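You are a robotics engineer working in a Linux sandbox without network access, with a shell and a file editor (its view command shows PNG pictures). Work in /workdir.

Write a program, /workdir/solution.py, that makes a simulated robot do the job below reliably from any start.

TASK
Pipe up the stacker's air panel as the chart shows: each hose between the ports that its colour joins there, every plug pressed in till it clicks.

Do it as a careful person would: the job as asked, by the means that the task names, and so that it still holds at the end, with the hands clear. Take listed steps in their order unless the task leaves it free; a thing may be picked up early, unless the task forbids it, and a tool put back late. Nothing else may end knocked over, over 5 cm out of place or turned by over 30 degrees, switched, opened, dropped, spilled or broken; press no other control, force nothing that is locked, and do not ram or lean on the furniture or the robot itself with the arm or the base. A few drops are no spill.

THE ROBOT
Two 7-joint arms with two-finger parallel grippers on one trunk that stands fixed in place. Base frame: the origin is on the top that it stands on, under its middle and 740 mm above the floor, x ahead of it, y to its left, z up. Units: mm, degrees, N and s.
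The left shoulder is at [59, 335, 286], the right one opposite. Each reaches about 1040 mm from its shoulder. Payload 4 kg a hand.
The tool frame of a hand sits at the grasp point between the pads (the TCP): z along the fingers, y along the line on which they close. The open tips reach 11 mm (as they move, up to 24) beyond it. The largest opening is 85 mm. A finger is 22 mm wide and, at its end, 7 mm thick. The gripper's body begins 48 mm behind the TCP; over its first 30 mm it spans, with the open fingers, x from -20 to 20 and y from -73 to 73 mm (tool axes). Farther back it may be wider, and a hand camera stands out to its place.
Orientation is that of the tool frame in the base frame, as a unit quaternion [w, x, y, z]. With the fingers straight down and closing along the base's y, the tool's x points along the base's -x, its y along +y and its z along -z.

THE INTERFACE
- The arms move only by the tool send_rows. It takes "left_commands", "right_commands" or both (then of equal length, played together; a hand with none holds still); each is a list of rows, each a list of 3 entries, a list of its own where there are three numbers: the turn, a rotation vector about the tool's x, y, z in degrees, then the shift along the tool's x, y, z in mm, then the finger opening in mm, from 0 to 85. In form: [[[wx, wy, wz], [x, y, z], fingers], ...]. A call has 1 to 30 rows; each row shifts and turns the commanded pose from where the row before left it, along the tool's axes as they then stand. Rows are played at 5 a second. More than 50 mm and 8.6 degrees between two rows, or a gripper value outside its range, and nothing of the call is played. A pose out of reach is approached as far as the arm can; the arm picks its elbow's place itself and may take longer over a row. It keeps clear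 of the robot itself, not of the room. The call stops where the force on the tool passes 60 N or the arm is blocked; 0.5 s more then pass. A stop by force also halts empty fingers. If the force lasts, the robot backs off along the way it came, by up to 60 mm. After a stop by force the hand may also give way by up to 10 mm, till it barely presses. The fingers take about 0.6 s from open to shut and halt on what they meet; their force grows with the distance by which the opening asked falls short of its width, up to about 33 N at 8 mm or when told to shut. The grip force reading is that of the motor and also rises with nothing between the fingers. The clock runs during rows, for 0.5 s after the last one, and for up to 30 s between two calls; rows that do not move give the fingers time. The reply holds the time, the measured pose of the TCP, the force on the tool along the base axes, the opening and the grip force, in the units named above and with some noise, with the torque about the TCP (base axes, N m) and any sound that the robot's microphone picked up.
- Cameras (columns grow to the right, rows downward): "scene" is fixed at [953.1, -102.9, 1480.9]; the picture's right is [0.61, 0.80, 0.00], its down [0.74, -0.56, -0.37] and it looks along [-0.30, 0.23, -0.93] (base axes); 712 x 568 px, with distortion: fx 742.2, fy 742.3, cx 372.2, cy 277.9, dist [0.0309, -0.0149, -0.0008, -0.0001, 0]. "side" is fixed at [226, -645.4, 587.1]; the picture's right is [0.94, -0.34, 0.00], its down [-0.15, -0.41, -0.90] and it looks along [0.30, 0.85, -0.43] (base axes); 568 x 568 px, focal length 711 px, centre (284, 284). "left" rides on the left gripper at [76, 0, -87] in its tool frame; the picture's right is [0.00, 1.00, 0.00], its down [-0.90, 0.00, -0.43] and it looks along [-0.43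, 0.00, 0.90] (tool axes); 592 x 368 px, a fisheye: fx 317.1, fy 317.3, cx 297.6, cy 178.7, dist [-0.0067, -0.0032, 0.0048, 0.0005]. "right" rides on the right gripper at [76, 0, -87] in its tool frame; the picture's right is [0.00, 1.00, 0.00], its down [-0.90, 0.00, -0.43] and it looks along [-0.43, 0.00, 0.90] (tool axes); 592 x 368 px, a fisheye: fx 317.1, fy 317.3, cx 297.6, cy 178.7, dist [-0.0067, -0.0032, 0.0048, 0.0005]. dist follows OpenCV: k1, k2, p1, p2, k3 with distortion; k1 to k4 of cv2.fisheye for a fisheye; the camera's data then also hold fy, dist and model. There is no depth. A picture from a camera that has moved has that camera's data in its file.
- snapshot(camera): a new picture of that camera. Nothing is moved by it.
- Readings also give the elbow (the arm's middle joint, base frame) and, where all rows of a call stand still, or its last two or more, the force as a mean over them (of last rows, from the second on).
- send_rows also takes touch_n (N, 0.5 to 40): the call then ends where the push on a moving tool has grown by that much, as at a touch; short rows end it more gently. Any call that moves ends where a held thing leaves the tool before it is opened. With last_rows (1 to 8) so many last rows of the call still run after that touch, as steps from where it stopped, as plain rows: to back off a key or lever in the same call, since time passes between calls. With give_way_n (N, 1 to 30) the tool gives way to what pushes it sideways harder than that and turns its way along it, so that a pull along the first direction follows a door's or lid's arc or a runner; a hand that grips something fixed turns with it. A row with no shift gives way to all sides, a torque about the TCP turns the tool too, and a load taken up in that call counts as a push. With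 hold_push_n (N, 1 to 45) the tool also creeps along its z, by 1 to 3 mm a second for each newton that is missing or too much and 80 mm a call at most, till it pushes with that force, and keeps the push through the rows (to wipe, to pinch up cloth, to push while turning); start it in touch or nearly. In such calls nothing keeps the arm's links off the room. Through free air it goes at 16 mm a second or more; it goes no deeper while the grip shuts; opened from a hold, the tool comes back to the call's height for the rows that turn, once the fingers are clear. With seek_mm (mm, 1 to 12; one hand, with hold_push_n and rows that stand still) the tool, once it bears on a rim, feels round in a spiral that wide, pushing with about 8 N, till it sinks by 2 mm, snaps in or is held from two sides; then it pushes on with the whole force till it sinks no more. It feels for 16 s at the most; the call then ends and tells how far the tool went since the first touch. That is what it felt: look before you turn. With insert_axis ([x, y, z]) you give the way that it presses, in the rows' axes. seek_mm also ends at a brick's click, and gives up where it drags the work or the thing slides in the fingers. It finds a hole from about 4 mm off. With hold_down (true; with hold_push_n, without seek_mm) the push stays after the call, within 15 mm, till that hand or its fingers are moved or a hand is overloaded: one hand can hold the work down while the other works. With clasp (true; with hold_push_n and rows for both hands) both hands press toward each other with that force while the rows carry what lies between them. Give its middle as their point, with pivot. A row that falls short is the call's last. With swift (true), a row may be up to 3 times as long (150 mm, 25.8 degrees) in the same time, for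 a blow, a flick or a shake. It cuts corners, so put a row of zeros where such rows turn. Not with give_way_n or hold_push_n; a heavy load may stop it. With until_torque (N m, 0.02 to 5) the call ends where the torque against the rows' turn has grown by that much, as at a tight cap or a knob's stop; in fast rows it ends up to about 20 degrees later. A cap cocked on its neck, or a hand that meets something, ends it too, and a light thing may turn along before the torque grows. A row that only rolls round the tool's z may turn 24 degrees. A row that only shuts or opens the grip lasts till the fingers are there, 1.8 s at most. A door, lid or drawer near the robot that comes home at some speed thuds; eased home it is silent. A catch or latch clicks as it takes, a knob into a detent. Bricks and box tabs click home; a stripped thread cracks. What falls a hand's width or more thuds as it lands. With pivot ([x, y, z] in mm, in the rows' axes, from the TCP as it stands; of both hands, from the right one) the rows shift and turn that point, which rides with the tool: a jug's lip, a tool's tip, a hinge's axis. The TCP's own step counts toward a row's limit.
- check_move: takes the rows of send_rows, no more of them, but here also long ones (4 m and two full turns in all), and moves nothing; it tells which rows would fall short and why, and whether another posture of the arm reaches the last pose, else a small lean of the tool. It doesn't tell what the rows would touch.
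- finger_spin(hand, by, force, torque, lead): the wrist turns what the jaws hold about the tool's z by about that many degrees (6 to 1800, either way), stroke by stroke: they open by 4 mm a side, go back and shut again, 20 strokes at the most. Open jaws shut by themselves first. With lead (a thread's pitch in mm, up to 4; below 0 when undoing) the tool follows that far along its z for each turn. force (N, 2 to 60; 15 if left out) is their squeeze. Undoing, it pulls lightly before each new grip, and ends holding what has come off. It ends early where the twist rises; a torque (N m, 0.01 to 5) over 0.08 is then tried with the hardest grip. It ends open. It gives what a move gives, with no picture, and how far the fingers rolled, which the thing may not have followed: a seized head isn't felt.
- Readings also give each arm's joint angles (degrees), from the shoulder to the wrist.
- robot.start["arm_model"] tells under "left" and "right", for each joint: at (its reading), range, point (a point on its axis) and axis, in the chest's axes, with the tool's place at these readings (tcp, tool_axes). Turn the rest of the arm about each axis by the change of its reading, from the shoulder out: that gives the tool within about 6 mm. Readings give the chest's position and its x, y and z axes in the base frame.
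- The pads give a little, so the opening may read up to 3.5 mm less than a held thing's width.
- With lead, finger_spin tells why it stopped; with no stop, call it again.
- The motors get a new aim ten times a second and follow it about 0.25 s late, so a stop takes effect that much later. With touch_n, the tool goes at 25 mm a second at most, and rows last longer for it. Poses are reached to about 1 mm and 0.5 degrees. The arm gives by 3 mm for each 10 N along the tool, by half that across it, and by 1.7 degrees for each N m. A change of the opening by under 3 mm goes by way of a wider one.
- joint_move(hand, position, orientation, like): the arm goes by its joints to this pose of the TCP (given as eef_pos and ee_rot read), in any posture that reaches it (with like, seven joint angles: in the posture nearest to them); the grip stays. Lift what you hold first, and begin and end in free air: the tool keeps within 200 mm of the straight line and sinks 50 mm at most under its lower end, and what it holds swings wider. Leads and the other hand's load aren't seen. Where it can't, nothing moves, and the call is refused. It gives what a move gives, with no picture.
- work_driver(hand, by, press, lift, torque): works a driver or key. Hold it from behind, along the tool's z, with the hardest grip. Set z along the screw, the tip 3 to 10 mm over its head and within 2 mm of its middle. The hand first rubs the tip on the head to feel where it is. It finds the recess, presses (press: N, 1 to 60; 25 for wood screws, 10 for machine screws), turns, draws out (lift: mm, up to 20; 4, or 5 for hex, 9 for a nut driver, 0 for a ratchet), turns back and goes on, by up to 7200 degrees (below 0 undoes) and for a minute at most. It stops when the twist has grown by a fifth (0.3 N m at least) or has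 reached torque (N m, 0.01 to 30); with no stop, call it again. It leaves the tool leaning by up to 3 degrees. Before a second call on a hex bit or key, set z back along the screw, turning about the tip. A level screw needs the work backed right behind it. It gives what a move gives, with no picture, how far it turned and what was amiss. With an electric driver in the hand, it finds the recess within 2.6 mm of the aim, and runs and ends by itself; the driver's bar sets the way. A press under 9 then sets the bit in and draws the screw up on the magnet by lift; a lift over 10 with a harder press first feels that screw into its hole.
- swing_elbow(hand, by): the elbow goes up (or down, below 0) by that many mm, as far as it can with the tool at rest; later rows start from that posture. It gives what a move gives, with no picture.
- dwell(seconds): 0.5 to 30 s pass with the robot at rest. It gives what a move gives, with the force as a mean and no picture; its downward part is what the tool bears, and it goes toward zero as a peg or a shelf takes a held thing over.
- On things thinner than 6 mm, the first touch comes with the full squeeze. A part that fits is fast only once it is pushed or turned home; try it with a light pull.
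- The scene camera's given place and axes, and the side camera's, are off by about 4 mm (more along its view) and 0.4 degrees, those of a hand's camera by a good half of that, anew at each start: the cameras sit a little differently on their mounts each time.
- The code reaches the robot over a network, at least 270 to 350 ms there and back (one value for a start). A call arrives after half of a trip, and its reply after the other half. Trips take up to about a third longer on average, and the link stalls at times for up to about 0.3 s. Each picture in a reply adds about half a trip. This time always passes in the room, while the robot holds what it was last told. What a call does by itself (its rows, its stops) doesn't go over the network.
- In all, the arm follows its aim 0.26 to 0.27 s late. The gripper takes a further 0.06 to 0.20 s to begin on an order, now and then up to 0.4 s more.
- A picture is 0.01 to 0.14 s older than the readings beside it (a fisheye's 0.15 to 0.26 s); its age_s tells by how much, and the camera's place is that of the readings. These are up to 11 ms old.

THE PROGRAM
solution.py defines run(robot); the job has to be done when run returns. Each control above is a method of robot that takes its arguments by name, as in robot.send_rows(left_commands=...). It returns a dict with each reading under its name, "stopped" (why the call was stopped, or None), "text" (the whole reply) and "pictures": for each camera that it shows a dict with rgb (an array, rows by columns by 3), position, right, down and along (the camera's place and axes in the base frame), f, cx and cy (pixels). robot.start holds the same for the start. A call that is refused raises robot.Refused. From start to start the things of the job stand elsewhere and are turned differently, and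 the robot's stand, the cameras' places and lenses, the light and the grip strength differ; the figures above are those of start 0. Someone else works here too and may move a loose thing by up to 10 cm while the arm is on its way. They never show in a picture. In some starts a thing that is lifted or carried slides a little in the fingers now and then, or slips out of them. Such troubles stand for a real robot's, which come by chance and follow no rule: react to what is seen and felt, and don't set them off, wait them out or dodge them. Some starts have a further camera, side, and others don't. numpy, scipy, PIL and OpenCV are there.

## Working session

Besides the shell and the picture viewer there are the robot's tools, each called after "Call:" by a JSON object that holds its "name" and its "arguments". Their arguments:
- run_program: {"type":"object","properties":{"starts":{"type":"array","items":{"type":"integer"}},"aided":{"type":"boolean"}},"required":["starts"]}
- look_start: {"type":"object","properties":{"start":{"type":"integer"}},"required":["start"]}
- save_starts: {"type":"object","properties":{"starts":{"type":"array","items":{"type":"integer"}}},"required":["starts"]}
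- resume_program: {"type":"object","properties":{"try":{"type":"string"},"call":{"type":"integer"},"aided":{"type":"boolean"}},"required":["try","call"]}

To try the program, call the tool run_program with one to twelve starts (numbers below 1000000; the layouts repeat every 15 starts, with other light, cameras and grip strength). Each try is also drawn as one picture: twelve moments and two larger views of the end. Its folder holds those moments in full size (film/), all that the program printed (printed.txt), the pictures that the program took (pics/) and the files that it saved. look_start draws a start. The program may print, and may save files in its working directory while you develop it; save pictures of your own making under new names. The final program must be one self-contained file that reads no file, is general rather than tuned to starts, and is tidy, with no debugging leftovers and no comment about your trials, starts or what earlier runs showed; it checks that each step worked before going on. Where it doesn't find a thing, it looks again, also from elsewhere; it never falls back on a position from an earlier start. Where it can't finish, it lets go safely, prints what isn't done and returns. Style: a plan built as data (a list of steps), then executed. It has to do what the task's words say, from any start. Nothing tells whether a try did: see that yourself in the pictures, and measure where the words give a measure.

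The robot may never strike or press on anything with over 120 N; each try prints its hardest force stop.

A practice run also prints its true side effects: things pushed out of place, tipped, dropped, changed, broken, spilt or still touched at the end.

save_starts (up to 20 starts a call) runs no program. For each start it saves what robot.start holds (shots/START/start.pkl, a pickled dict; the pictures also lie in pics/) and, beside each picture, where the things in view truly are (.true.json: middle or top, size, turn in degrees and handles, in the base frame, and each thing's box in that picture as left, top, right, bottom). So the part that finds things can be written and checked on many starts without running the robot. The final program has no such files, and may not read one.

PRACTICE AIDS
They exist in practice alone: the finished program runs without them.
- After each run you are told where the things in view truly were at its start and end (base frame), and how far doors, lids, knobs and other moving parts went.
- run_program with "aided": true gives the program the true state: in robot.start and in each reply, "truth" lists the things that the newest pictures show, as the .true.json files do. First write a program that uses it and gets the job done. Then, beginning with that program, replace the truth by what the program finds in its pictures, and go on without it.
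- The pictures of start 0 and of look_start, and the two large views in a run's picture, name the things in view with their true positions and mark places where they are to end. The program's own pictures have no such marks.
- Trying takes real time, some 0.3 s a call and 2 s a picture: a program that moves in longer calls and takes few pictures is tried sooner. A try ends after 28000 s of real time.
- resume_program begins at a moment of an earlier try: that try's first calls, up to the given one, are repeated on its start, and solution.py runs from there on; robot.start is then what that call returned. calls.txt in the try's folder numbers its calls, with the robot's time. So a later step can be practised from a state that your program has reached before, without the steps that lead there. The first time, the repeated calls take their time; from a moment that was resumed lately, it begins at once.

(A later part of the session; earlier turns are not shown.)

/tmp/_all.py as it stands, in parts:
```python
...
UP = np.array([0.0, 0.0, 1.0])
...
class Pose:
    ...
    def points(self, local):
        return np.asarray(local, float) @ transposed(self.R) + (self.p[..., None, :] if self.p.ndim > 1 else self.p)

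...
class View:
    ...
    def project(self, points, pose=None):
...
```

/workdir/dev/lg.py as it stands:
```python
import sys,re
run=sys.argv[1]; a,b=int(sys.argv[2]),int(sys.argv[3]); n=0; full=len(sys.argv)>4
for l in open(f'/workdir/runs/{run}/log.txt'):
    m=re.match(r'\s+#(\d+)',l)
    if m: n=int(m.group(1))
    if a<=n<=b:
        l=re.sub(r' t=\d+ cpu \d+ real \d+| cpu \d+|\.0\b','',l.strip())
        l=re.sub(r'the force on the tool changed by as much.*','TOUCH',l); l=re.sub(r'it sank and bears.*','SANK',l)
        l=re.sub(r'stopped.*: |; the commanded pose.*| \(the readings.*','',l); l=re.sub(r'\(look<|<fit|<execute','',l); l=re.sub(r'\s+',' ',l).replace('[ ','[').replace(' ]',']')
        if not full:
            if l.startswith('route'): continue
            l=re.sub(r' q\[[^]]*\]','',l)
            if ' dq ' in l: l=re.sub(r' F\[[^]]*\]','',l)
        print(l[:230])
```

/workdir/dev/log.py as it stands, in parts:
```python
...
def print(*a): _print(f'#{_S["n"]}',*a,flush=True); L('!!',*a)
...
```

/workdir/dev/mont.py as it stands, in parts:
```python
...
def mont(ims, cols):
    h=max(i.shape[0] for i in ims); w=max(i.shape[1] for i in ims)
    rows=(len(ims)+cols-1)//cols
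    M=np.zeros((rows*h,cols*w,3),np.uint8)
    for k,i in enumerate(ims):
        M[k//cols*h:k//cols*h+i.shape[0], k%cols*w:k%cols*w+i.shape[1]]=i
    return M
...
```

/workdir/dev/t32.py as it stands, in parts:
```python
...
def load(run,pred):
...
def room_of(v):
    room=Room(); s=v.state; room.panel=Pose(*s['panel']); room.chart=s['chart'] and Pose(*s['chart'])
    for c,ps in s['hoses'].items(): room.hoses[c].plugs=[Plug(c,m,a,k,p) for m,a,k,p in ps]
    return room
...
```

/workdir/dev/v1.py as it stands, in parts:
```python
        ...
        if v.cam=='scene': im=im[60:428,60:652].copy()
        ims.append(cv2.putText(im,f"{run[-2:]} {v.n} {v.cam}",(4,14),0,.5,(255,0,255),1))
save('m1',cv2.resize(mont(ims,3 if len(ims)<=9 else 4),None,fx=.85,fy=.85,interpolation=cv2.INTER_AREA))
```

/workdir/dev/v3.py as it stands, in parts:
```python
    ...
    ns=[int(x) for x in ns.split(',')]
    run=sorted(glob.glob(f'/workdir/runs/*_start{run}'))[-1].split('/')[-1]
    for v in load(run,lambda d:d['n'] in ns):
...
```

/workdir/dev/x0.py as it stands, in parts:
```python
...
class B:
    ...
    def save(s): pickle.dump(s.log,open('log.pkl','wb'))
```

```bash
cd /workdir/dev; cat src/30_room.py; cat src/60_rig.py
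```

```text
# ---------------------------------------------------------------- hoses, and what must not be hit

@dataclass(eq=False)
class Plug:
    """A plug by the middle of its sleeve and its axis toward the nipple."""
    colour: str
    middle: np.ndarray
    axis: np.ndarray
    match: float = 0.0      # how well it explains the pictures, about 1 at best
    port: str = None        # where it is seated
    tugged: bool = False    # whether a pull may have unlatched it there
    views: list = ()        # the hand pictures that it was measured in, the newest last
    misfit: float = 0.0     # of its edges in these
    agreed: bool = False    # whether each of them bears it out
    flat: bool = False      # whether it was measured as lying flat

    def at(self, along):
        return self.middle + np.multiply.outer(along, self.axis)

    @property
    def root(self):
        """Where the hose leaves it."""
        return self.at(-ROOT_LENGTH)

    @property
    def lying(self):
        return abs(self.axis[2]) < 0.6

    def frames(self, rolls):
        """Poses with z toward the nipple: x is up at roll 0 if it lies, or at that compass angle if it stands."""
        R = frame(self.axis, UP if self.lying else [1, 0, 0]) @ spin(UP, -np.asarray(rolls, float))
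        return Pose(np.broadcast_to(self.middle, R.shape[:-1]), R)


GUESSED = 0.5       # the match of a plug that is only expected to be somewhere
CLEAR_MATCH = 0.62  # and that of one that isn't in doubt


def apart(plugs, gap=14.0):
    """These plugs without those that are about where an earlier one is."""
    kept = []
    for plug in plugs:
        if all(norm(plug.middle - other.middle) > gap for other in kept):
            kept.append(plug)
    return kept


def evenly(points, count=HOSE_POINTS):
    """So many points at even steps along the line through these."""
    along = np.append(0, np.cumsum(norm(np.diff(points, axis=0))))
    return np.stack([np.interp(np.linspace(0, along[-1], count), along, values) for values in points.T], -1)


def usual_curve(a, b):
    """Points along a hose from plug a to plug b, as it lies or stands if nothing is in its way."""
    t = np.linspace(0, 1, HOSE_POINTS)[:, None]
    near, far = 3 * t * (1 - t) ** 2, 3 * t * t * (1 - t)
    chord, rise = ((1 - t) ** 3 + near) * a.root + (far + t ** 3) * b.root, -near * a.axis - far * b.axis
    handle = 200.0
    for _ in range(4):
        handle = np.clip(handle + (HOSE_LENGTH - norm(np.diff(chord + handle * rise, axis=0)).sum()) / 1.4, 20, 300)
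    curve = evenly(np.maximum(chord + handle * rise, [-np.inf, -np.inf, HOSE_RADIUS]))
    if a.port and not b.port:
        span = (b.middle - a.middle) * [1, 1, 0]
        arch = a.middle + evenly(HALF_ARCH) @ [unit(span), UP]
        off = b.root - arch[-1]
        arch += t ** 2 * off * [1, 1, 0] + off[2] * (ramp(t, 0.05, 0.5) * UP - 0.9 * np.sin(np.pi * t) ** 2 * unit(span))
        curve += ramp(norm(span), 170, 110) * ramp(-b.axis[2], 0.2, 0.6) * ramp(t, 1, 0.85) * (arch - curve)
    return curve


def hang(frames, bend):
    """Points along a hose that hangs free from a plug in these frames, down to the other plug's nipple."""
    tail = -frames.R[..., 2]
    tilt = (angle_between(tail, UP) / 90).clip(0, 1.25)[..., None, None]
    toward = unit((tail + 0.16 * frames.R @ heading(-bend)) * [1, 1, 0])
    return frames.p[..., None, :] + (HANGS[0] + tilt * (HANGS[1] - HANGS[0])) @ np.stack([toward, UP + 0 * toward], -2)


@dataclass
class Hose:
    colour: str
    plugs: list = field(default_factory=list)
    ports: list = ()         # those that it is to join
    path: np.ndarray = None  # along which it was last seen to run

    @classmethod
    def laid(cls, colour, place, side):
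        """As it lies by itself with a plug in this frame, turning to this side."""
        middles = place.points([(0, 0, 0), (0, (1 - 2 * side) * HAIRPIN_WIDTH, 0)])
        return cls(colour, [Plug(colour, middle, place.R[:, 2], GUESSED) for middle in middles])

    @property
    def seated(self):
        return [plug for plug in self.plugs if plug.port]

    @property
    def loose(self):
        return [plug for plug in self.plugs if not plug.port]

    @property
    def fitted(self):
        return sum(not plug.tugged for plug in self.seated) == 2

    @property
    def traced(self):
        """The path from its first plug, moved along with the plugs; None if these have moved too far from it."""
        shares = np.linspace(1, 0, HOSE_POINTS)[:, None] ** 3
        for path in () if self.path is None or not self.loose + self.seated[1:] else (self.path, self.path[::-1]):
            moves = [plug.root - end for plug, end in zip(self.plugs, path[[0, -1]])]
            if norm(np.array(moves)).max() < 16:
                return path + sum(move * share for move, share in zip(moves, [shares, shares[::-1]]))
        return None

    def curve(self, start=None):
        """Points along it from this plug or its first; only up from its port if it has one and the other plug is unknown."""
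        curve = self.traced
        if curve is None and len(self.plugs) == 2:
            curve = usual_curve(*self.plugs)
        elif curve is None:
            curve = self.seated[0].at(-np.arange(22, 180, 8)) if self.seated else np.zeros((0, 3))
        return curve[::-1] if start in self.plugs[1:] else curve

    def side(self, plug):
        """1 if the hose turns right as it leaves this lying plug, seen from the nipple and from above; else 0."""
        _, y, z = plug.frames(0).local(self.curve(plug)).T
        return int(y[:-1] @ z[1:] < y[1:] @ z[:-1])

    def straightened(self, plug, back):
        """Where a plug would be if the hose ran straight to it from that far behind its middle."""
        curve = self.curve(plug)
        if back < ROOT_LENGTH or len(curve) < HOSE_POINTS:
            return plug
        i = round((back - ROOT_LENGTH) / HOSE_LENGTH * HOSE_POINTS)
        axis = unit((curve[i - 2] - curve[i + 2]) * [1, 1, curve[i - 2:i + 3, 2].max() > 16])
        return Plug(self.colour, curve[i - 1:i + 2].mean(0) + back * axis, axis, plug.match)

    def beads(self, but=None, back=0):
        """Rows of (x, y, z, stiffness, berth) that outline it, leaving out one plug and the hose round a place that far behind it.

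        The berth is the room to leave round a hose that is plugged in, and below zero for other beads.
        """
        curve = self.curve(but)
        stiffness, kept, rows = np.ones(len(curve)), np.ones(len(curve), bool), []
        berth = np.full(len(curve), -1.0 if not self.seated else 0.0 if but else 20.0 if len(self.plugs) == 2 else 90.0)
        for plug in self.plugs:
            away = norm(curve - plug.middle)
            if plug is but:
                kept &= ROOT_LENGTH + np.arange(len(curve)) * HOSE_LENGTH / HOSE_POINTS > 60 + back
                continue
            firm = 8.0 if plug.port else 3.0
            along, angle = grid([-19, -10, -3, 4, 11], np.arange(0, 360, 60))
            ring = (heading(angle) * np.where(along < -SLEEVE_HALF, 2, 5)[:, None]) @ plug.frames(0).R.T
            rows.append(np.hstack([plug.at(along) + ring, np.tile([firm, -1.0], (len(ring), 1))]))
            stiffness = np.maximum(stiffness, firm * ramp(away, 75, 20))
            berth *= 0.3 + 0.7 * ramp(away, 40, 150)
            if self.seated and not but and plug.views and plug.match < CLEAR_MATCH:
                rows.append(Hose(self.colour, self.seated).beads())
        return np.concatenate(rows + [np.column_stack([curve, stiffness, berth])[kept], np.zeros((0, 5))])


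class Cloud:
    """Beads as thick as a hose, and the cost of coming near them."""

    def __init__(self, *beads):
        self.beads = np.concatenate([[[0, 0, -1e3, 0, 0]], *beads])
        self.tree = cKDTree(self.beads[:, :3])
        self.arches = np.float32(self.beads[self.beads[:, 4] >= 0][::2])

    def cost(self, points, radii, wanted):
        """For sets of spheres along the last axis: about 1 for a touch of a soft hose."""
        far = np.max(radii) + wanted + HOSE_RADIUS
        gap, index = np.full(points.shape[:-1], np.inf), np.zeros(points.shape[:-1], int)
        if len(self.beads) > 1:
            near = ((points > self.beads[1:, :3].min(0) - far) & (points < self.beads[1:, :3].max(0) + far)).all(-1)
            gap[near], index[near] = self.tree.query(points[near], distance_upper_bound=far)
        return (self.beads[index % len(self.beads), 3] * shortfall(gap - radii - HOSE_RADIUS, wanted)).max(-1)

    def hurdle(self, a, b):
        """The height of the plugged-in hoses that stand across the line between two places."""
        flat = np.array([1, 1, 0])
        return self.arches[capsule_gap(self.arches[:, :3] * flat, a * flat, b * flat, 10) < 0, 2].max(initial=0)

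    def clearance(self, tools):
        """How far the hand's hull stays outside the berths of the hoses that are plugged in."""
        normals = np.float32(HAND_HULL[:, :3] @ transposed(tools.R))
        offsets = np.float32(HAND_HULL[:, 3] - apply(normals, tools.p))
        return ((normals @ self.arches[:, :3].T + offsets[..., None]).max(-2) - self.arches[:, 4]).min(-1)


def snag_cost(clearance):
    """A hose that the hand only brushes slides off again; one that gets deep in may catch and pull its plugs out."""
    return np.maximum(0, -clearance / 16) ** 3


def shortfall(gap, wanted):
    """Zero for a gap as wide as wanted, one for a touch, and more beyond."""
    return np.maximum(0, 1 - gap / wanted) ** 2


def capsule_gap(points, a, b, radius):
    share = np.clip((points - a) @ (b - a) / ((b - a) @ (b - a)), 0, 1)
    return norm(points - a - share[..., None] * (b - a)) - radius


class Room:
    """All that is known of the surroundings, with distances to it."""

    def __init__(self):
        self.panel = None
        self.chart = None
        self.hoses = {colour: Hose(colour) for colour in COLOURS}
        self.robot = []  # capsules of the mast, the arms' feet and the resting arm
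        self.area = None  # the hull round the panel and the hoses: the bench is free of other things there

    def claim(self, points):
        """Adds these places to the work area."""
        known = [] if self.area is None else [self.area.points[self.area.vertices]]
        self.area = ConvexHull(np.concatenate(known + [np.reshape(points, (-1, 3))[:, :2]]))

    def outside(self, points):
        """How far these places are outside the work area."""
        if self.area is None:
            return np.full(points.shape[:-1], np.inf)
        return (points[..., :2] @ self.area.equations[:, :2].T + self.area.equations[:, 2]).max(-1)

    def port(self, name):
        return self.panel.points(PORTS[name])

    def seated(self, colour, port):
        """The plug as it sits in this port."""
        return Plug(colour, self.port(port) + SLEEVE_HALF * UP, -UP, 1.0, port)

    def cloud(self, but=None):
        """All hoses but the one of this colour."""
        return Cloud(*(hose.beads() for hose in self.hoses.values() if hose.colour != but))

    def edge_gap(self, points):
        """How far these places are inside the bench's front edge."""
        return self.panel.local(points)[..., 1] - BENCH_EDGE

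    def may_hold_plug(self, points):
        """Whether these places are on or over the bench, within reach and not inside anything."""
        inside = (self.edge_gap(points) > -40) & (self.panel.local(points)[..., :2].max(-1) < WALL_DISTANCE)
        free = (self.bench_gap(points + 8 * UP) > 4) & (self.chart is None or self.chart_gap(points) > 0)
        return inside & free & (norm(points) < 1200)

    def bench_gap(self, points):
        """Distances to the bench top and the panel."""
        gap = points[..., 2].copy()
        if self.panel is not None:
            near = (gap < 130) & (norm(points[..., :2] - self.panel.points(PANEL_MIDDLE)[:2]) < 300)
            x, y, z = self.panel.local(points[near]).astype(np.float32).T[..., None]
            b, ports = np.float32(PANEL_BLOCKS.T), np.float32(list(PORTS.values())).T
            flat = np.hypot(np.maximum(0, np.maximum(b[0] - x, x - b[1])), np.maximum(0, np.maximum(b[2] - y, y - b[3])))
            flat = np.hstack([flat, np.maximum(0, np.hypot(x - ports[0], y - ports[1]) - 9)])
            over = z - np.append(b[4], ports[2])
            gap[near] = np.minimum(gap[near], np.where(flat > 0, np.hypot(flat, np.maximum(over, 0)), over).min(-1))
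        return gap

    def ground(self, points):
        """The height of whatever is under a plug that stands at these places."""
        x, y, _ = np.moveaxis(self.panel.local(points), -1, 0)[..., None]
        b = PANEL_BLOCKS.T
        return (b[4] * ((x > b[0] - 4) & (x < b[1] + 4) & (y > b[2] - 4) & (y < b[3] + 4))).max(-1)

    def chart_gap(self, points):
        """Distances to the chart's easel; until it is found, to all places where it could stand."""
        if self.chart is not None:
            foot, half = self.chart, CHART_HALF_WIDTH
        else:
            foot, half = Pose(self.panel.points([0, 225, 0]), self.panel.R), 340
        x, y, z = np.moveaxis(foot.local(points), -1, 0)
        faces = np.stack([np.maximum(z * np.cos(CHART_SLOPE) - y * np.sin(CHART_SLOPE), z - CHART_HEIGHT),
                          np.abs(x) - half, y - CHART_DEPTH], -1)
        return norm(np.maximum(faces, 0)) + np.minimum(faces.max(-1), 0)

    def far_gap(self, points):
        """Distances to the things that are to be given a wide berth."""
        gaps = [capsule_gap(points, *capsule) for capsule in self.robot]
        if self.panel is not None:
            gaps += [self.chart_gap(points), WALL_DISTANCE - self.panel.local(points)[..., :2].max(-1)]
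        return np.min(gaps, 0)


# ---------------------------------------------------------------- driving the robot

class Rig:
    """The robot's controls and its latest readings."""

    def __init__(self, robot):
        self.robot, self.now = robot, robot.start
        chest = Pose(np.array(self.now["chest position"]), np.array(self.now["chest axes"]).T)
        self.arms = {hand: Arm(self.now["arm_model"][hand], chest) for hand in HANDS}
        self.mounts = {hand: Mount([2.5, 2.5, 4.0, 0.3, 0.3, 0.3]) for hand in HANDS}
        self.mounts["scene"] = Mount([6.0] * 3 + [0.5] * 3)
        self.opening = {hand: 85.0 for hand in HANDS}
        self.home = {hand: self.pose(hand) for hand in HANDS}
        self.snaps = self.pops = 0  # how often a plug was heard to latch, and to be pulled out

    def call(self, control, **arguments):
        try:
            self.now = getattr(self.robot, control)(**arguments)
        except self.robot.Refused as refusal:
            raise Refusal(f"{control} was refused: {refusal}") from refusal
        heard = str(self.now.get("heard", ""))
        self.snaps += "snap" in heard or "click" in heard
        self.pops += heard.count("pop")
        return self.now["stopped"]

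    def pose(self, hand):
        w, x, y, z = self.now[hand + "_ee_rot"]
        return Pose(np.array(self.now[hand + "_eef_pos"]), Rotation.from_quat([x, y, z, w]).as_matrix())

    def joints(self, hand):
        return np.array(self.now[hand + "_joint angles"])

    def width(self, hand):
        return self.now[hand + "_grip_width"]

    def force(self, hand):
        return np.array(self.now.get(hand + "_mean force", self.now[hand + "_contact_force"]))

    def look(self, camera):
        picture = self.robot.snapshot(camera=camera)["pictures"][camera]
        hand = (self.pose(camera), self.width(camera)) if camera in HANDS else ()
        return View(picture, self.mounts[camera], *hand)

    def move(self, hand, *goals, mm=25.0, degrees=6.0, opening=None, **options):
        """Takes the tool straight from goal to goal; returns why it was stopped, or None."""
        if opening is not None:
            self.opening[hand] = float(opening)
        way = steps_through([self.pose(hand), *goals], mm, degrees)
        steps = way[:-1].inverse() * way[1:]
        rows = [[w.tolist(), s.tolist(), self.opening[hand]] for w, s in zip(turn_of(steps.R), steps.p)]
        for first in range(0, len(rows), 30):
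            stopped = self.call("send_rows", **{hand + "_commands": rows[first:first + 30]}, **options)
            if stopped:
                return stopped
        return "it fell short" if norm(self.pose(hand).p - goals[-1].p) > 12 else None

    def stay(self, hand, rows=1, opening=None, shift=(0, 0, 0), **options):
        """Rows that leave the tool where it is but for a small shift, to work the fingers or to press."""
        if opening is not None:
            self.opening[hand] = float(opening)
        shifts = [(self.pose(hand).R.T @ shift).tolist()] + [[0, 0, 0]] * (rows - 1)
        return self.call("send_rows", **{hand + "_commands": [[[0, 0, 0], s, self.opening[hand]] for s in shifts]}, **options)

    def press(self, hand, push, seek=None):
        """Presses straight down, feeling round for a hole this far or else yielding to what pushes sideways."""
        options = {"seek_mm": seek} if seek else {"shift": 0.25 * self.force(hand).clip(-10, 10) * [1, 1, 0]}
        self.stay(hand, 4, hold_push_n=push, insert_axis=(self.pose(hand).R.T @ -UP).tolist(), **options)

    def swing(self, hand, q, goal=None, halvings=2):
        """Takes the arm by its joints to this posture, in parts or by rows if need be; tells whether it has it."""
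        arm, start = self.arms[hand], self.joints(hand)
        goal = goal or arm.chain(q)[2]
        x, y, z, w = Rotation.from_matrix(goal.R).as_quat()
        try:
            stopped = self.call("joint_move", hand=hand, position=goal.p.tolist(), orientation=[w, x, y, z], like=q.tolist())
        except Refusal:
            span = np.abs(q - start).max()
            if halvings and span > 25:
                return self.swing(hand, arm.between(start, q), None, halvings - 1) and self.swing(hand, q, goal, halvings - 1)
            tools = arm.chain(line(start, q, int(span / 8) + 2))[2]
            stopped = self.move(hand, *(tools[i] for i in range(1, len(tools.p) - 1)), goal)
        if stopped:
            raise Setback(f"the {hand} arm was stopped on its way: {stopped}")
        return np.abs(self.joints(hand) - q).max() < 20
```

```bash
cd /workdir/dev; cat > s1.py <<'E'
import re,glob,sys,numpy as np
P={"AIR": (-170.0, 0.0), "P": (-90.0, 0.0), "A": (-45.0, 0.0), "B": (0.0, 0.0),"C": (45.0, 0.0), "D": (90.0, 0.0), "IN": (-155.0, 150.0), "OUT": (-65.0, 150.0),"UP": (5.0, 150.0), "DOWN": (95.0, 150.0)}
M=dict(AIR='P',P='AIR',A='OUT',OUT='A',B='IN',IN='B',C='DOWN',DOWN='C',D='UP',UP='D')
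rows=[]
for f in sorted(sum([glob.glob(f'/workdir/runs/{r}_*/log.txt') for r in sys.argv[1:]],[])):
    L=open(f).read().split('\n'); cur=None
    for i,l in enumerate(L):
        m=re.match(r'second_plug (\w+) (\w+) cost ([\d.]+) tilt (\d+) plug \[(.*?)\] x-from (-?\d+) -> (\w+) from (-?\d+) bend None top (\d+)',l)
        if m: cur=(i,m); continue
        if cur and 'press_in<seat_second' in l:
            j=max(k for k in range(cur[0],i) if 'hold_=2 ' in L[k])
            t=sum('changed by as much' in x for x in L[j:i]); m=cur[1]; port=m.group(7)
            d=np.subtract(P[M[port]],P[port]); b=np.degrees(np.arctan2(d[1],d[0])); rel=(int(m.group(8))-b+180)%360-180
            pl=np.array(m.group(5).split(),float); a=np.array(P[M[port]]); b0=np.degrees(np.arctan2(*(a-pl[:2])[::-1])); rel0=(int(m.group(6))-b0+180)%360-180
            rows.append((m.group(1),port,abs(rel),f"{f.split('/')[-2]} {m.group(1)} {port} cost {m.group(3)} tilt {m.group(4)} rel0 {rel0:.0f} rel {rel:.0f} from {m.group(8)} top {m.group(9)} touches {t}")); cur=None
for r in sorted(rows):
    if r[2]<75 or not r[3].endswith(' 0'): print(r[3])
print(len(rows))
E
python3 s1.py 013 015 016
```

```text
016_start75 blue P cost 12.3 tilt 35 rel0 105 rel 60 from -120 top 115 touches 4
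016_start76 green OUT cost 3.1 tilt 55 rel0 -100 rel -68 from -150 top 115 touches 0
016_start75 red C cost 16.3 tilt 55 rel0 -67 rel 33 from 105 top 245 touches 4
016_start87 red C cost 8.7 tilt 55 rel0 74 rel 63 from 135 top 115 touches 0
016_start75 yellow B cost 3.4 tilt 55 rel0 76 rel 59 from -165 top 115 touches 0
016_start85 yellow B cost 2.4 tilt 55 rel0 77 rel 74 from -150 top 115 touches 0
016_start77 yellow IN cost 16.2 tilt 45 rel0 -64 rel -46 from -90 top 247 touches 0
54
```

```bash
cd /workdir/dev; export OMP_NUM_THREADS=1 OPENBLAS_NUM_THREADS=1; python3 lg.py 016_start89 8 45 | cut -c1-200; ls /workdir/runs/016_start89/ /workdir/runs/016_start89/film; for s in 76 77 79 80 83 85 86 87; do grep -E "^\s+#[0-9]+ t=" /workdir/runs/016_start$s/log.txt | tail -1 | cut -c1-30; tail -1 /workdir/runs/016_start$s/printed.txt; done
```

```text
#8 look left look_at<survey_ports) true []
#9 l dq 1 p[259.6 493.3 199.1] w85.4
#10 look left look_at<survey_ports) true []
#11 l dq 0 p[157.5 622.8 199.2] w85.4
#12 look left look_at<survey_ports) true []
survey [289.4 541. 0.] 90.03691786676613 [0.3 1.3 2.7 0. 0.1 -0.1] [7, 9, 7]
#13 look scene (scene<find_hoses<g) true []
hoses
blue ['[341.9 184. 8.] ax[43 90 0] m0.52 v1f', '[312.8 197. 7.9] ax[-8 100 1] m0.43 v1f']
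green ['[234.5 260. 8.] ax[-3 100 0] m0.94 v0', '[284.3 267.4 8.] ax[-8 100 0] m0.94 v0']
yellow ['[182.1 262.3 8.] ax[-37 93 0] m0.77 v1f', '[149.6 254.3 8.] ax[-28 96 0] m0.65 v1f']
red ['[326.1 735. 7.9] ax[6 -100 0] m0.68 v1f', '[369.1 739.2 8.] ax[9 -100 0] m0.92 v0']
black ['[226.9 774.6 8.] ax[-3 -100 0] m0.95 v1f', '[274.7 772.7 7.9] ax[-8 -100 1] m0.89 v1f']
order [('green', 2), ('yellow', 2), ('blue', 2), ('black', 2), ('red', 2)] {}
== fit green 2
refresh
#14 l dq 2 p[284.6 239.8 79.7] w85.4
#15 look left look_at<look_anew) true [([287, 268, 8], -178, 90), ([236, 261, 8], -177, 90)]
refresh [285.6 265.9 8.1] ax[-5 100 0] m0.91 v1f err[-1.5 -0.6 0.1] tilt 90/90 | [235.1 258.9 8.2] ax[-4 100 2] m0.81 v1f err[-1. -0.6 0.2] tilt 89/90
#16 look scene (scene<follow<locate) true [([287, 268, 8], -178, 90), ([236, 261, 8], -177, 90)]
first_plug green left cost 14.7 tilt 55 plug [-282.1 54.6 8.2] x-from -178 -> OUT from -15 bend -102 top 329 59deg
#17 l rows 1 p[284.7 240.1 79.8] F[0.2 0.1 -0.1] w32.1
#18 l dq 1 p[237.2 212.7 86.8] w32.1
#19 look left refresh<g) true [([287, 268, 8], -178, 90), ([236, 261, 8], -177, 90)]
refresh [235.5 258.9 8.2] ax[-5 100 1] m1.07 v2f err[-0.6 -0.6 0.2] tilt 90/90
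#20 l rows 6 touch=12 p[238.8 232.2 43.2] F[-0.3 0. -0.8] w32.1
miss [2.2 -0.8 -0.3] 0.1deg
#21 l rows 6 touch=6 p[233.8 242.6 23.5] F[-0.5 0.9 -0.5] w32.1
miss [-2.5 0.3 -0.1] 0.2deg
#22 l rows 1 p[233.7 242.7 23.4] F[0.1 -0.1 -0.2] w16.3
#23 l rows 23 p[237.5 254.2 351.] F[0.6 1.3 -0.6] w16.3
miss [2.2 1.3 0.9] 0.2deg
#24 l dq 3 p[143.1 490.6 307.7] w16.3
#25 r rows 0 p[449.5 -511.4 400.1] F[-0. -0.2 -0.1] w85
#26 look left partner<g) true [([199, 387, 45], 60, 11), ([139, 476, 289], 159, 0)]
in-hand err (n,y,a) [0.1 -0.3 1.] tilt believed 0 true 0
partner None true rel [59.8 -88.9 -246.6] az -56
#27 r rows 0 p[449.5 -511.4 400.1] F[0.1 0.1 -0.1] w85
#28 look left partner<g) true [([199, 388, 45], 60, 11), ([139, 476, 289], 159, 0)]
in-hand err (n,y,a) [0.1 -0.3 1.] tilt believed 0 true 0
partner None true rel [59.8 -87.9 -246.6] az -56
turn False OUT from -15 bend -102 finish 0.9
#29 l rows 17 p[143.9 491.1 112.1] F[-0.6 0. -0.4] w16.3
#30 look left partner<g) true [([192, 399, 30], 121, 27), ([140, 475, 94], 159, 1)]
in-hand err (n,y,a) [-1.3 0.4 0.6] tilt believed 0 true 1
partner [191.4 396.7 31.6] ax[27 34 -90] m0.82 v1 az -57 true rel [52.1 -77.4 -66.1] az -56
turn False OUT from -15 bend -132 finish 6.7
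seat tool z [143.4 490.6 87.5]
#31 l rows 3 touch=8 p[143.1 490. 103.5] F[1.1 0.1 0.5] w16.3
#32 l rows 7 touch=5 p[143.9 490. 97.7] F[2.9 -0.4 -0.4] w16.3 TOUCH
miss [0.5 -0.6 7.2] 0.1deg
#33 l rows 4 hold_=16 seek_=5 p[144.9 490.6 86.1] F[2.1 0.6 7.2] w16.3 snap [[0.9, 0.8, -9.4]] SANK
#34 l rows 4 hold_=2 p[145. 490.6 86.] F[-2.3 0.5 3.2] w16.3
#35 l rows 1 p[145.1 490.6 86.] F[-0.1 0.1 0.] w32.2
#36 l rows 7 touch=7 p[157.6 531. 141.8] F[0.2 -0.7 -0.3] w32.2
#37 look left press_in<seat_first) true [([193, 399, 30], 121, 27), ([140, 475, 69], 159, 1)]
refresh [191.5 394.8 30.] ax[25 36 -90] m0.73 v1 err[-1.1 -3.7 -1.3] tilt 26/27
#38 l dq 1 p[257.1 432.7 127.5] w32.2
#39 look left look_at<look_anew) true [([193, 399, 30], 121, 27), ([140, 475, 69], 159, 1)]
refresh [191.2 398.8 32.5] ax[26 36 -90] m1.12 v2 err[-1.4 0.3 1.2] tilt 26/27
#40 look scene (scene<follow<locate) true [([193, 399, 30], 121, 27), ([140, 475, 69], 159, 1)]
#41 l dq 7 p[267.3 314.8 333.] w32.2
#42 look left look_at<look_anew) true [([193, 399, 30], 121, 27), ([140, 475, 69], 159, 1)]
#43 l dq 5 p[138.3 466.6 371.2] w32.2
#44 look left look_at<look_anew) true [([193, 399, 30], 121, 27), ([140, 475, 69], 159, 1)]
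second_plug green left cost 11.5 tilt 45 plug [-142.1 98.3 32.5] x-from -123 -> A from -75 bend None top 115 0deg
#45 l dq 4 p[228.1 340.1 91.6] w32.2
/workdir/runs/016_start89/:
calls.txt
end.pkl
film
film.png
log.pkl
log.txt
pics
printed.txt
solution.py

/workdir/runs/016_start89/film:
00_0s.png
01_77s.png
02_152s.png
03_227s.png
04_344s.png
05_535s.png
06_709s.png
07_884s.png
08_1011s.png
09_1081s.png
10_1268s.png
11_1427s.png
   #343 t=1208 cpu 0 real 2 l 
real 2573 s, cpu 416 s
   #307 t=944 cpu 0 real 3 l d
real 1930 s, cpu 262 s
   #462 t=1544 cpu 0 real 2 l 
real 2887 s, cpu 462 s
   #372 t=1258 cpu 0 real 1 r 
real 2578 s, cpu 375 s
   #397 t=1336 cpu 0 real 1 l 
real 2721 s, cpu 460 s
   #421 t=1456 cpu 0 real 1 l 
real 2936 s, cpu 483 s
   #384 t=1348 cpu 0 real 3 l 
real 2819 s, cpu 437 s
   #374 t=1297 cpu 0 real 4 l 
real 2644 s, cpu 387 s
```

```bash
cd /workdir/dev; cat t32.py; cat src/57_trace.py; cat t60.py; cat src/00_head.py | sed -n 1,45p
```

```text
from lib import *
def load(run,pred):
    mounts={h:Mount([2.5]*3+[.3]*3) for h in HANDS}; mounts['scene']=Mount([6]*3+[.5]*3); out=[]
    with open(f'/workdir/runs/{run}/log.pkl','rb') as f:
        while True:
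            try: d=pickle.load(f)
            except EOFError: break
            if not pred(d) and d['n']>14: continue
            d['pic']['rgb']=cv2.imdecode(d['pic']['rgb'],-1)
            c=d['cam']; n=d['now']
            hand=(Pose(np.array(n[c+'_eef_pos']),q2R(n[c+'_ee_rot'])),n[c+'_grip_width']) if c in HANDS else ()
            v=View(d['pic'],mounts[c],*hand); v.raw=d['pic']['rgb']; v.n=d['n']; v.cam=c; v.who=d['who']; v.truth=d['truth']; v.now=n; v.state=d['state']; v.run=run
            mounts[c].learn(d['err'])
            if pred(d): out.append(v)
    return out
def room_of(v):
    room=Room(); s=v.state; room.panel=Pose(*s['panel']); room.chart=s['chart'] and Pose(*s['chart'])
    for c,ps in s['hoses'].items(): room.hoses[c].plugs=[Plug(c,m,a,k,p) for m,a,k,p in ps]
    return room
RUNS=[os.path.basename(r) for r in sorted(glob.glob('/workdir/runs/012_*'))]
if __name__=='__main__':
  ims=[]
  for run in RUNS:
    out=[]
    for v in load(run,lambda d:d['who'].startswith('look<hanging')):
        room=room_of(v); col=v.state['col']; held=(v.tool*Pose(*v.state['grip']).inverse()).p
        t=[t for t in v.truth if t['name']==col+' hose plug' and norm(t['centre']-held)>20]
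        def allowed(points):
            away = points - held
            return (norm(away[:, :2]) < 150) & (away[:, 2] < -70) & (away[:, 2] > -200)
        P=spot(v,col,room,allowed); p=P[0] if P else None
        if not t: out.append(f'{v.n} no truth'); continue
        rel=t[0]['centre']-held; px=v.project(np.array(t[0]['centre'],float))
        out.append(f"{v.n}:{col[:3]} r{norm(rel[:2]):.0f} z{rel[2]:.0f} "+(f"m{p.match:.1f} daz{wrap(bearing(p.middle-held)-bearing(rel)):.0f} e{norm(p.middle-t[0]['centre']):.0f}" if p else 'NONE'))
        if p is None or p.match<.4 or norm(p.middle-t[0]['centre'])>25:
            im=v.raw.copy(); cv2.circle(im,tuple(int(x) for x in px),22,(255,0,255),1); ims.append(cv2.putText(im,f"{run[-2:]} {v.n} {col}",(4,14),0,.5,(255,0,255),1))
    print(run[-2:],' | '.join(out))
  save('m1',cv2.resize(mont(ims[:16],4),None,fx=.8,fy=.8)); print(len(ims))
# ---------------------------------------------------------------- following a hose through the pictures

STRIDES = 32


def hose_signs(views, colour, points, courses):
    """How much the pictures speak for a hose that passes these points on these courses, or against it."""
    signs = 0
    for view in views:
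        across = np.cross(courses, unit(points - view.pose.p))
        flank = unit(across) * (HOSE_RADIUS + 2.5 + 1.2 * view.pixel_size(points))[:, None]
        values = view.sample(view.layer(colour) + 2 * view.free, points + np.multiply.outer([-0.2, 0.2, -1.2, 1.2], flank)) - 2
        ridge = ramp(contrast(colour, values[:2].max(0), values[2:].max(0)), 0.05, 0.5)
        signs = signs + (values.min(0) > -0.001) * (ridge - 0.3) * norm(across) * ramp(view.pixel_size(points), 5, 1)
    return signs


def feel_along(views, plug, usual, trust, flat):
    """The likeliest ways of a hose from a plug, a stride for each of its usual places, with their last courses and scores."""
    paths, courses, scores, stride = plug.root[None, None], -plug.axis[None], np.zeros(1), HOSE_LENGTH / STRIDES
    for place in usual:
        old = np.resize(np.arange(len(paths)), 7000)
        bends = RNG.standard_normal((len(old), 3)) * RNG.uniform(0.05, 0.4, (len(old), 1)) * [1, 1, 0.3 if flat else 1]
        new = unit(courses[old] + bends)
        ends = paths[old, -1] + stride * new
        totals = (scores[old] + hose_signs(views, plug.colour, ends - 0.3 * stride * new, new)
                  - trust * ramp(norm(ends - place), 0, 110) ** 1.5 - (angle_between(new, courses[old]) / 42) ** 2
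                  - 3 * ramp(ends[:, 2], 2, -6) - 0.8 * flat * ramp(ends[:, 2], 5, 25))
        order = np.argsort(-totals)
        cells = np.rint(np.hstack([ends / 3.5, new / 0.2]))[order] @ 601.0 ** np.array([3, 2, 1, 0.66, 0.33, 0])
        keep = order[np.sort(np.unique(cells, return_index=True)[1])[:500]]
        paths, courses, scores = np.hstack([paths[old[keep]], ends[keep, None]]), new[keep], totals[keep]
    return paths, courses, scores


def trace_hose(views, hose):
    """Notes the path on which the pictures show a hose, followed from each of its plugs that is known."""
    if len(hose.plugs) == 2:
        usual = evenly(usual_curve(*hose.plugs), STRIDES + 1)
        (near, forth, gains), (far, back, more) = (feel_along(views, plug, way[1:STRIDES // 2 + 1], 0.8, not hose.seated)
                                                   for plug, way in zip(hose.plugs, [usual, usual[::-1]]))
        gaps = far[:, -1] - near[:, None, -1]
        scores = gains[:, None] + more - norm(gaps) / 5 - 1.5 * (1 + forth @ back.T)
        i, j = np.unravel_index(scores.argmax(), scores.shape)
        shares = np.linspace(0, 1, STRIDES // 2 + 1)[:, None] ** 3 / 2
        hose.path = evenly(np.vstack([near[i] + shares * gaps[i, j], (far[j] - shares * gaps[i, j])[-2::-1]]))
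    elif hose.loose:
        hose.path = evenly(feel_along(views, hose.loose[0], np.zeros((STRIDES, 3)), 0, True)[0][0])


from t32 import *
from fake import Fake
def job_at(run,n):
    V=load(run,lambda d:d['n']==n); v=V[0]; s=int(run.split('start')[1])
    f=Fake(s%15); f.start={**f.start,**v.now}; f.now=f.start
    j=Job(f); r=room_of(v); j.room.panel,j.room.chart,j.room.hoses=r.panel,r.chart,r.hoses
    for c,p in dict(blue=['AIR','P'],green=['A','OUT'],yellow=['B','IN'],red=['C','DOWN'],black=['D','UP']).items(): j.room.hoses[c].ports=p
    room=j.room
    room.claim(room.panel.points([(x, y, 0) for x in PANEL_BLOCKS[0, :2] for y in PANEL_BLOCKS[0, 2:4]]))
    room.claim(room.chart.points([[-CHART_HALF_WIDTH, 0, 0], [CHART_HALF_WIDTH, 0, 0]]))
    for h in room.hoses.values():
        if len(h.plugs)==2: room.claim(h.beads()[:,:3])
    return j,v
if __name__=='__main__':
  for run,n in [('013_start30',35),('013_start30',50),('013_start30',67)]:
    j,v=job_at(run,n); P=j.planner; hose=j.room.hoses['black']; P.pauses={'black':('D','red')}
    print(n,[(p.middle,p.axis,round(p.match,2)) for p in hose.plugs])
    j.pilot.take_stock(carried='black'); pr=P.outlook(hose); picks,ch=P.pick_costs(hose); se=P.seating_costs(pr)
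    print(' picks',picks[:,0]); print(' seat',se.min((0,4))[:,0])
    for plug in hose.plugs:
        tools=plug.frames(0*TILTS)*grip_pose(TILTS,7.0)
        print('  hard',P.hard_cost(tools),'reach',P.reach_costs(tools)[0],'spare',j.rig.arms['left'].spare(tools),'side',hose.side(plug))
    o=P.first_plug(hose,False); print(' ->',o and o.cost)
"""Pipes up the stacker's air panel as its chart shows.

The panel, the chart and the hoses are found in the pictures.  Each hose is then
fitted in two steps: one plug is picked off the bench, turned nipple down and
pressed into its port, which leaves the springy hose standing as an arch; the
plug that hangs from the arch is then taken and pressed into the other port.

Units are mm, degrees, N and s; places are in the base frame unless named otherwise.
"""
import contextlib
import functools
import itertools
from dataclasses import dataclass, field, replace

import cv2
import numpy as np
from scipy.optimize import least_squares
from scipy.spatial import ConvexHull, cKDTree
from scipy.spatial.transform import Rotation

UP = np.array([0.0, 0.0, 1.0])
HANDS = ("left", "right")
RNG = np.random.default_rng(1)


def other_hand(hand):
    return HANDS[hand == "left"]


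class Setback(Exception):
    """A step did not work; it may be tried again from what is seen now."""


class Unreachable(Setback):
    """An arm has no way to where it should go."""


class Stuck(Setback):
    """Trying again at once would not help."""


class Refusal(Setback):
    """The robot refused a call, and nothing moved."""
```

```bash
cd /workdir/dev; export OMP_NUM_THREADS=1 OPENBLAS_NUM_THREADS=1; cat > v6.py <<'E'
from t32 import *
ims=[]
for run,ns in [a.split(':') for a in sys.argv[1:]]:
    ns=[int(x) for x in ns.split(',')]
    run=sorted(glob.glob(f'/workdir/runs/*_start{run}'))[-1].split('/')[-1]
    for v in load(run,lambda d:d['n'] in ns):
        im=v.raw.copy()
        if v.cam=='scene':
            room=room_of(v); c=v.project(room.panel.points([-120,50,0])).astype(int); im=cv2.resize(np.pad(im,((200,200),(200,200),(0,0)))[c[1]+200-123:c[1]+200+123,c[0]+200-197:c[0]+200+197],(592,368))
        ims.append(cv2.putText(im,f"{run[-2:]} {v.n} {v.cam}",(4,14),0,.5,(255,0,255),1))
save('m1',cv2.resize(mont(ims,3),None,fx=.9,fy=.9,interpolation=cv2.INTER_AREA))
E
python3 v6.py 89:13,15,19,26,30,39,40,42,44
```

```text
(no output)
```

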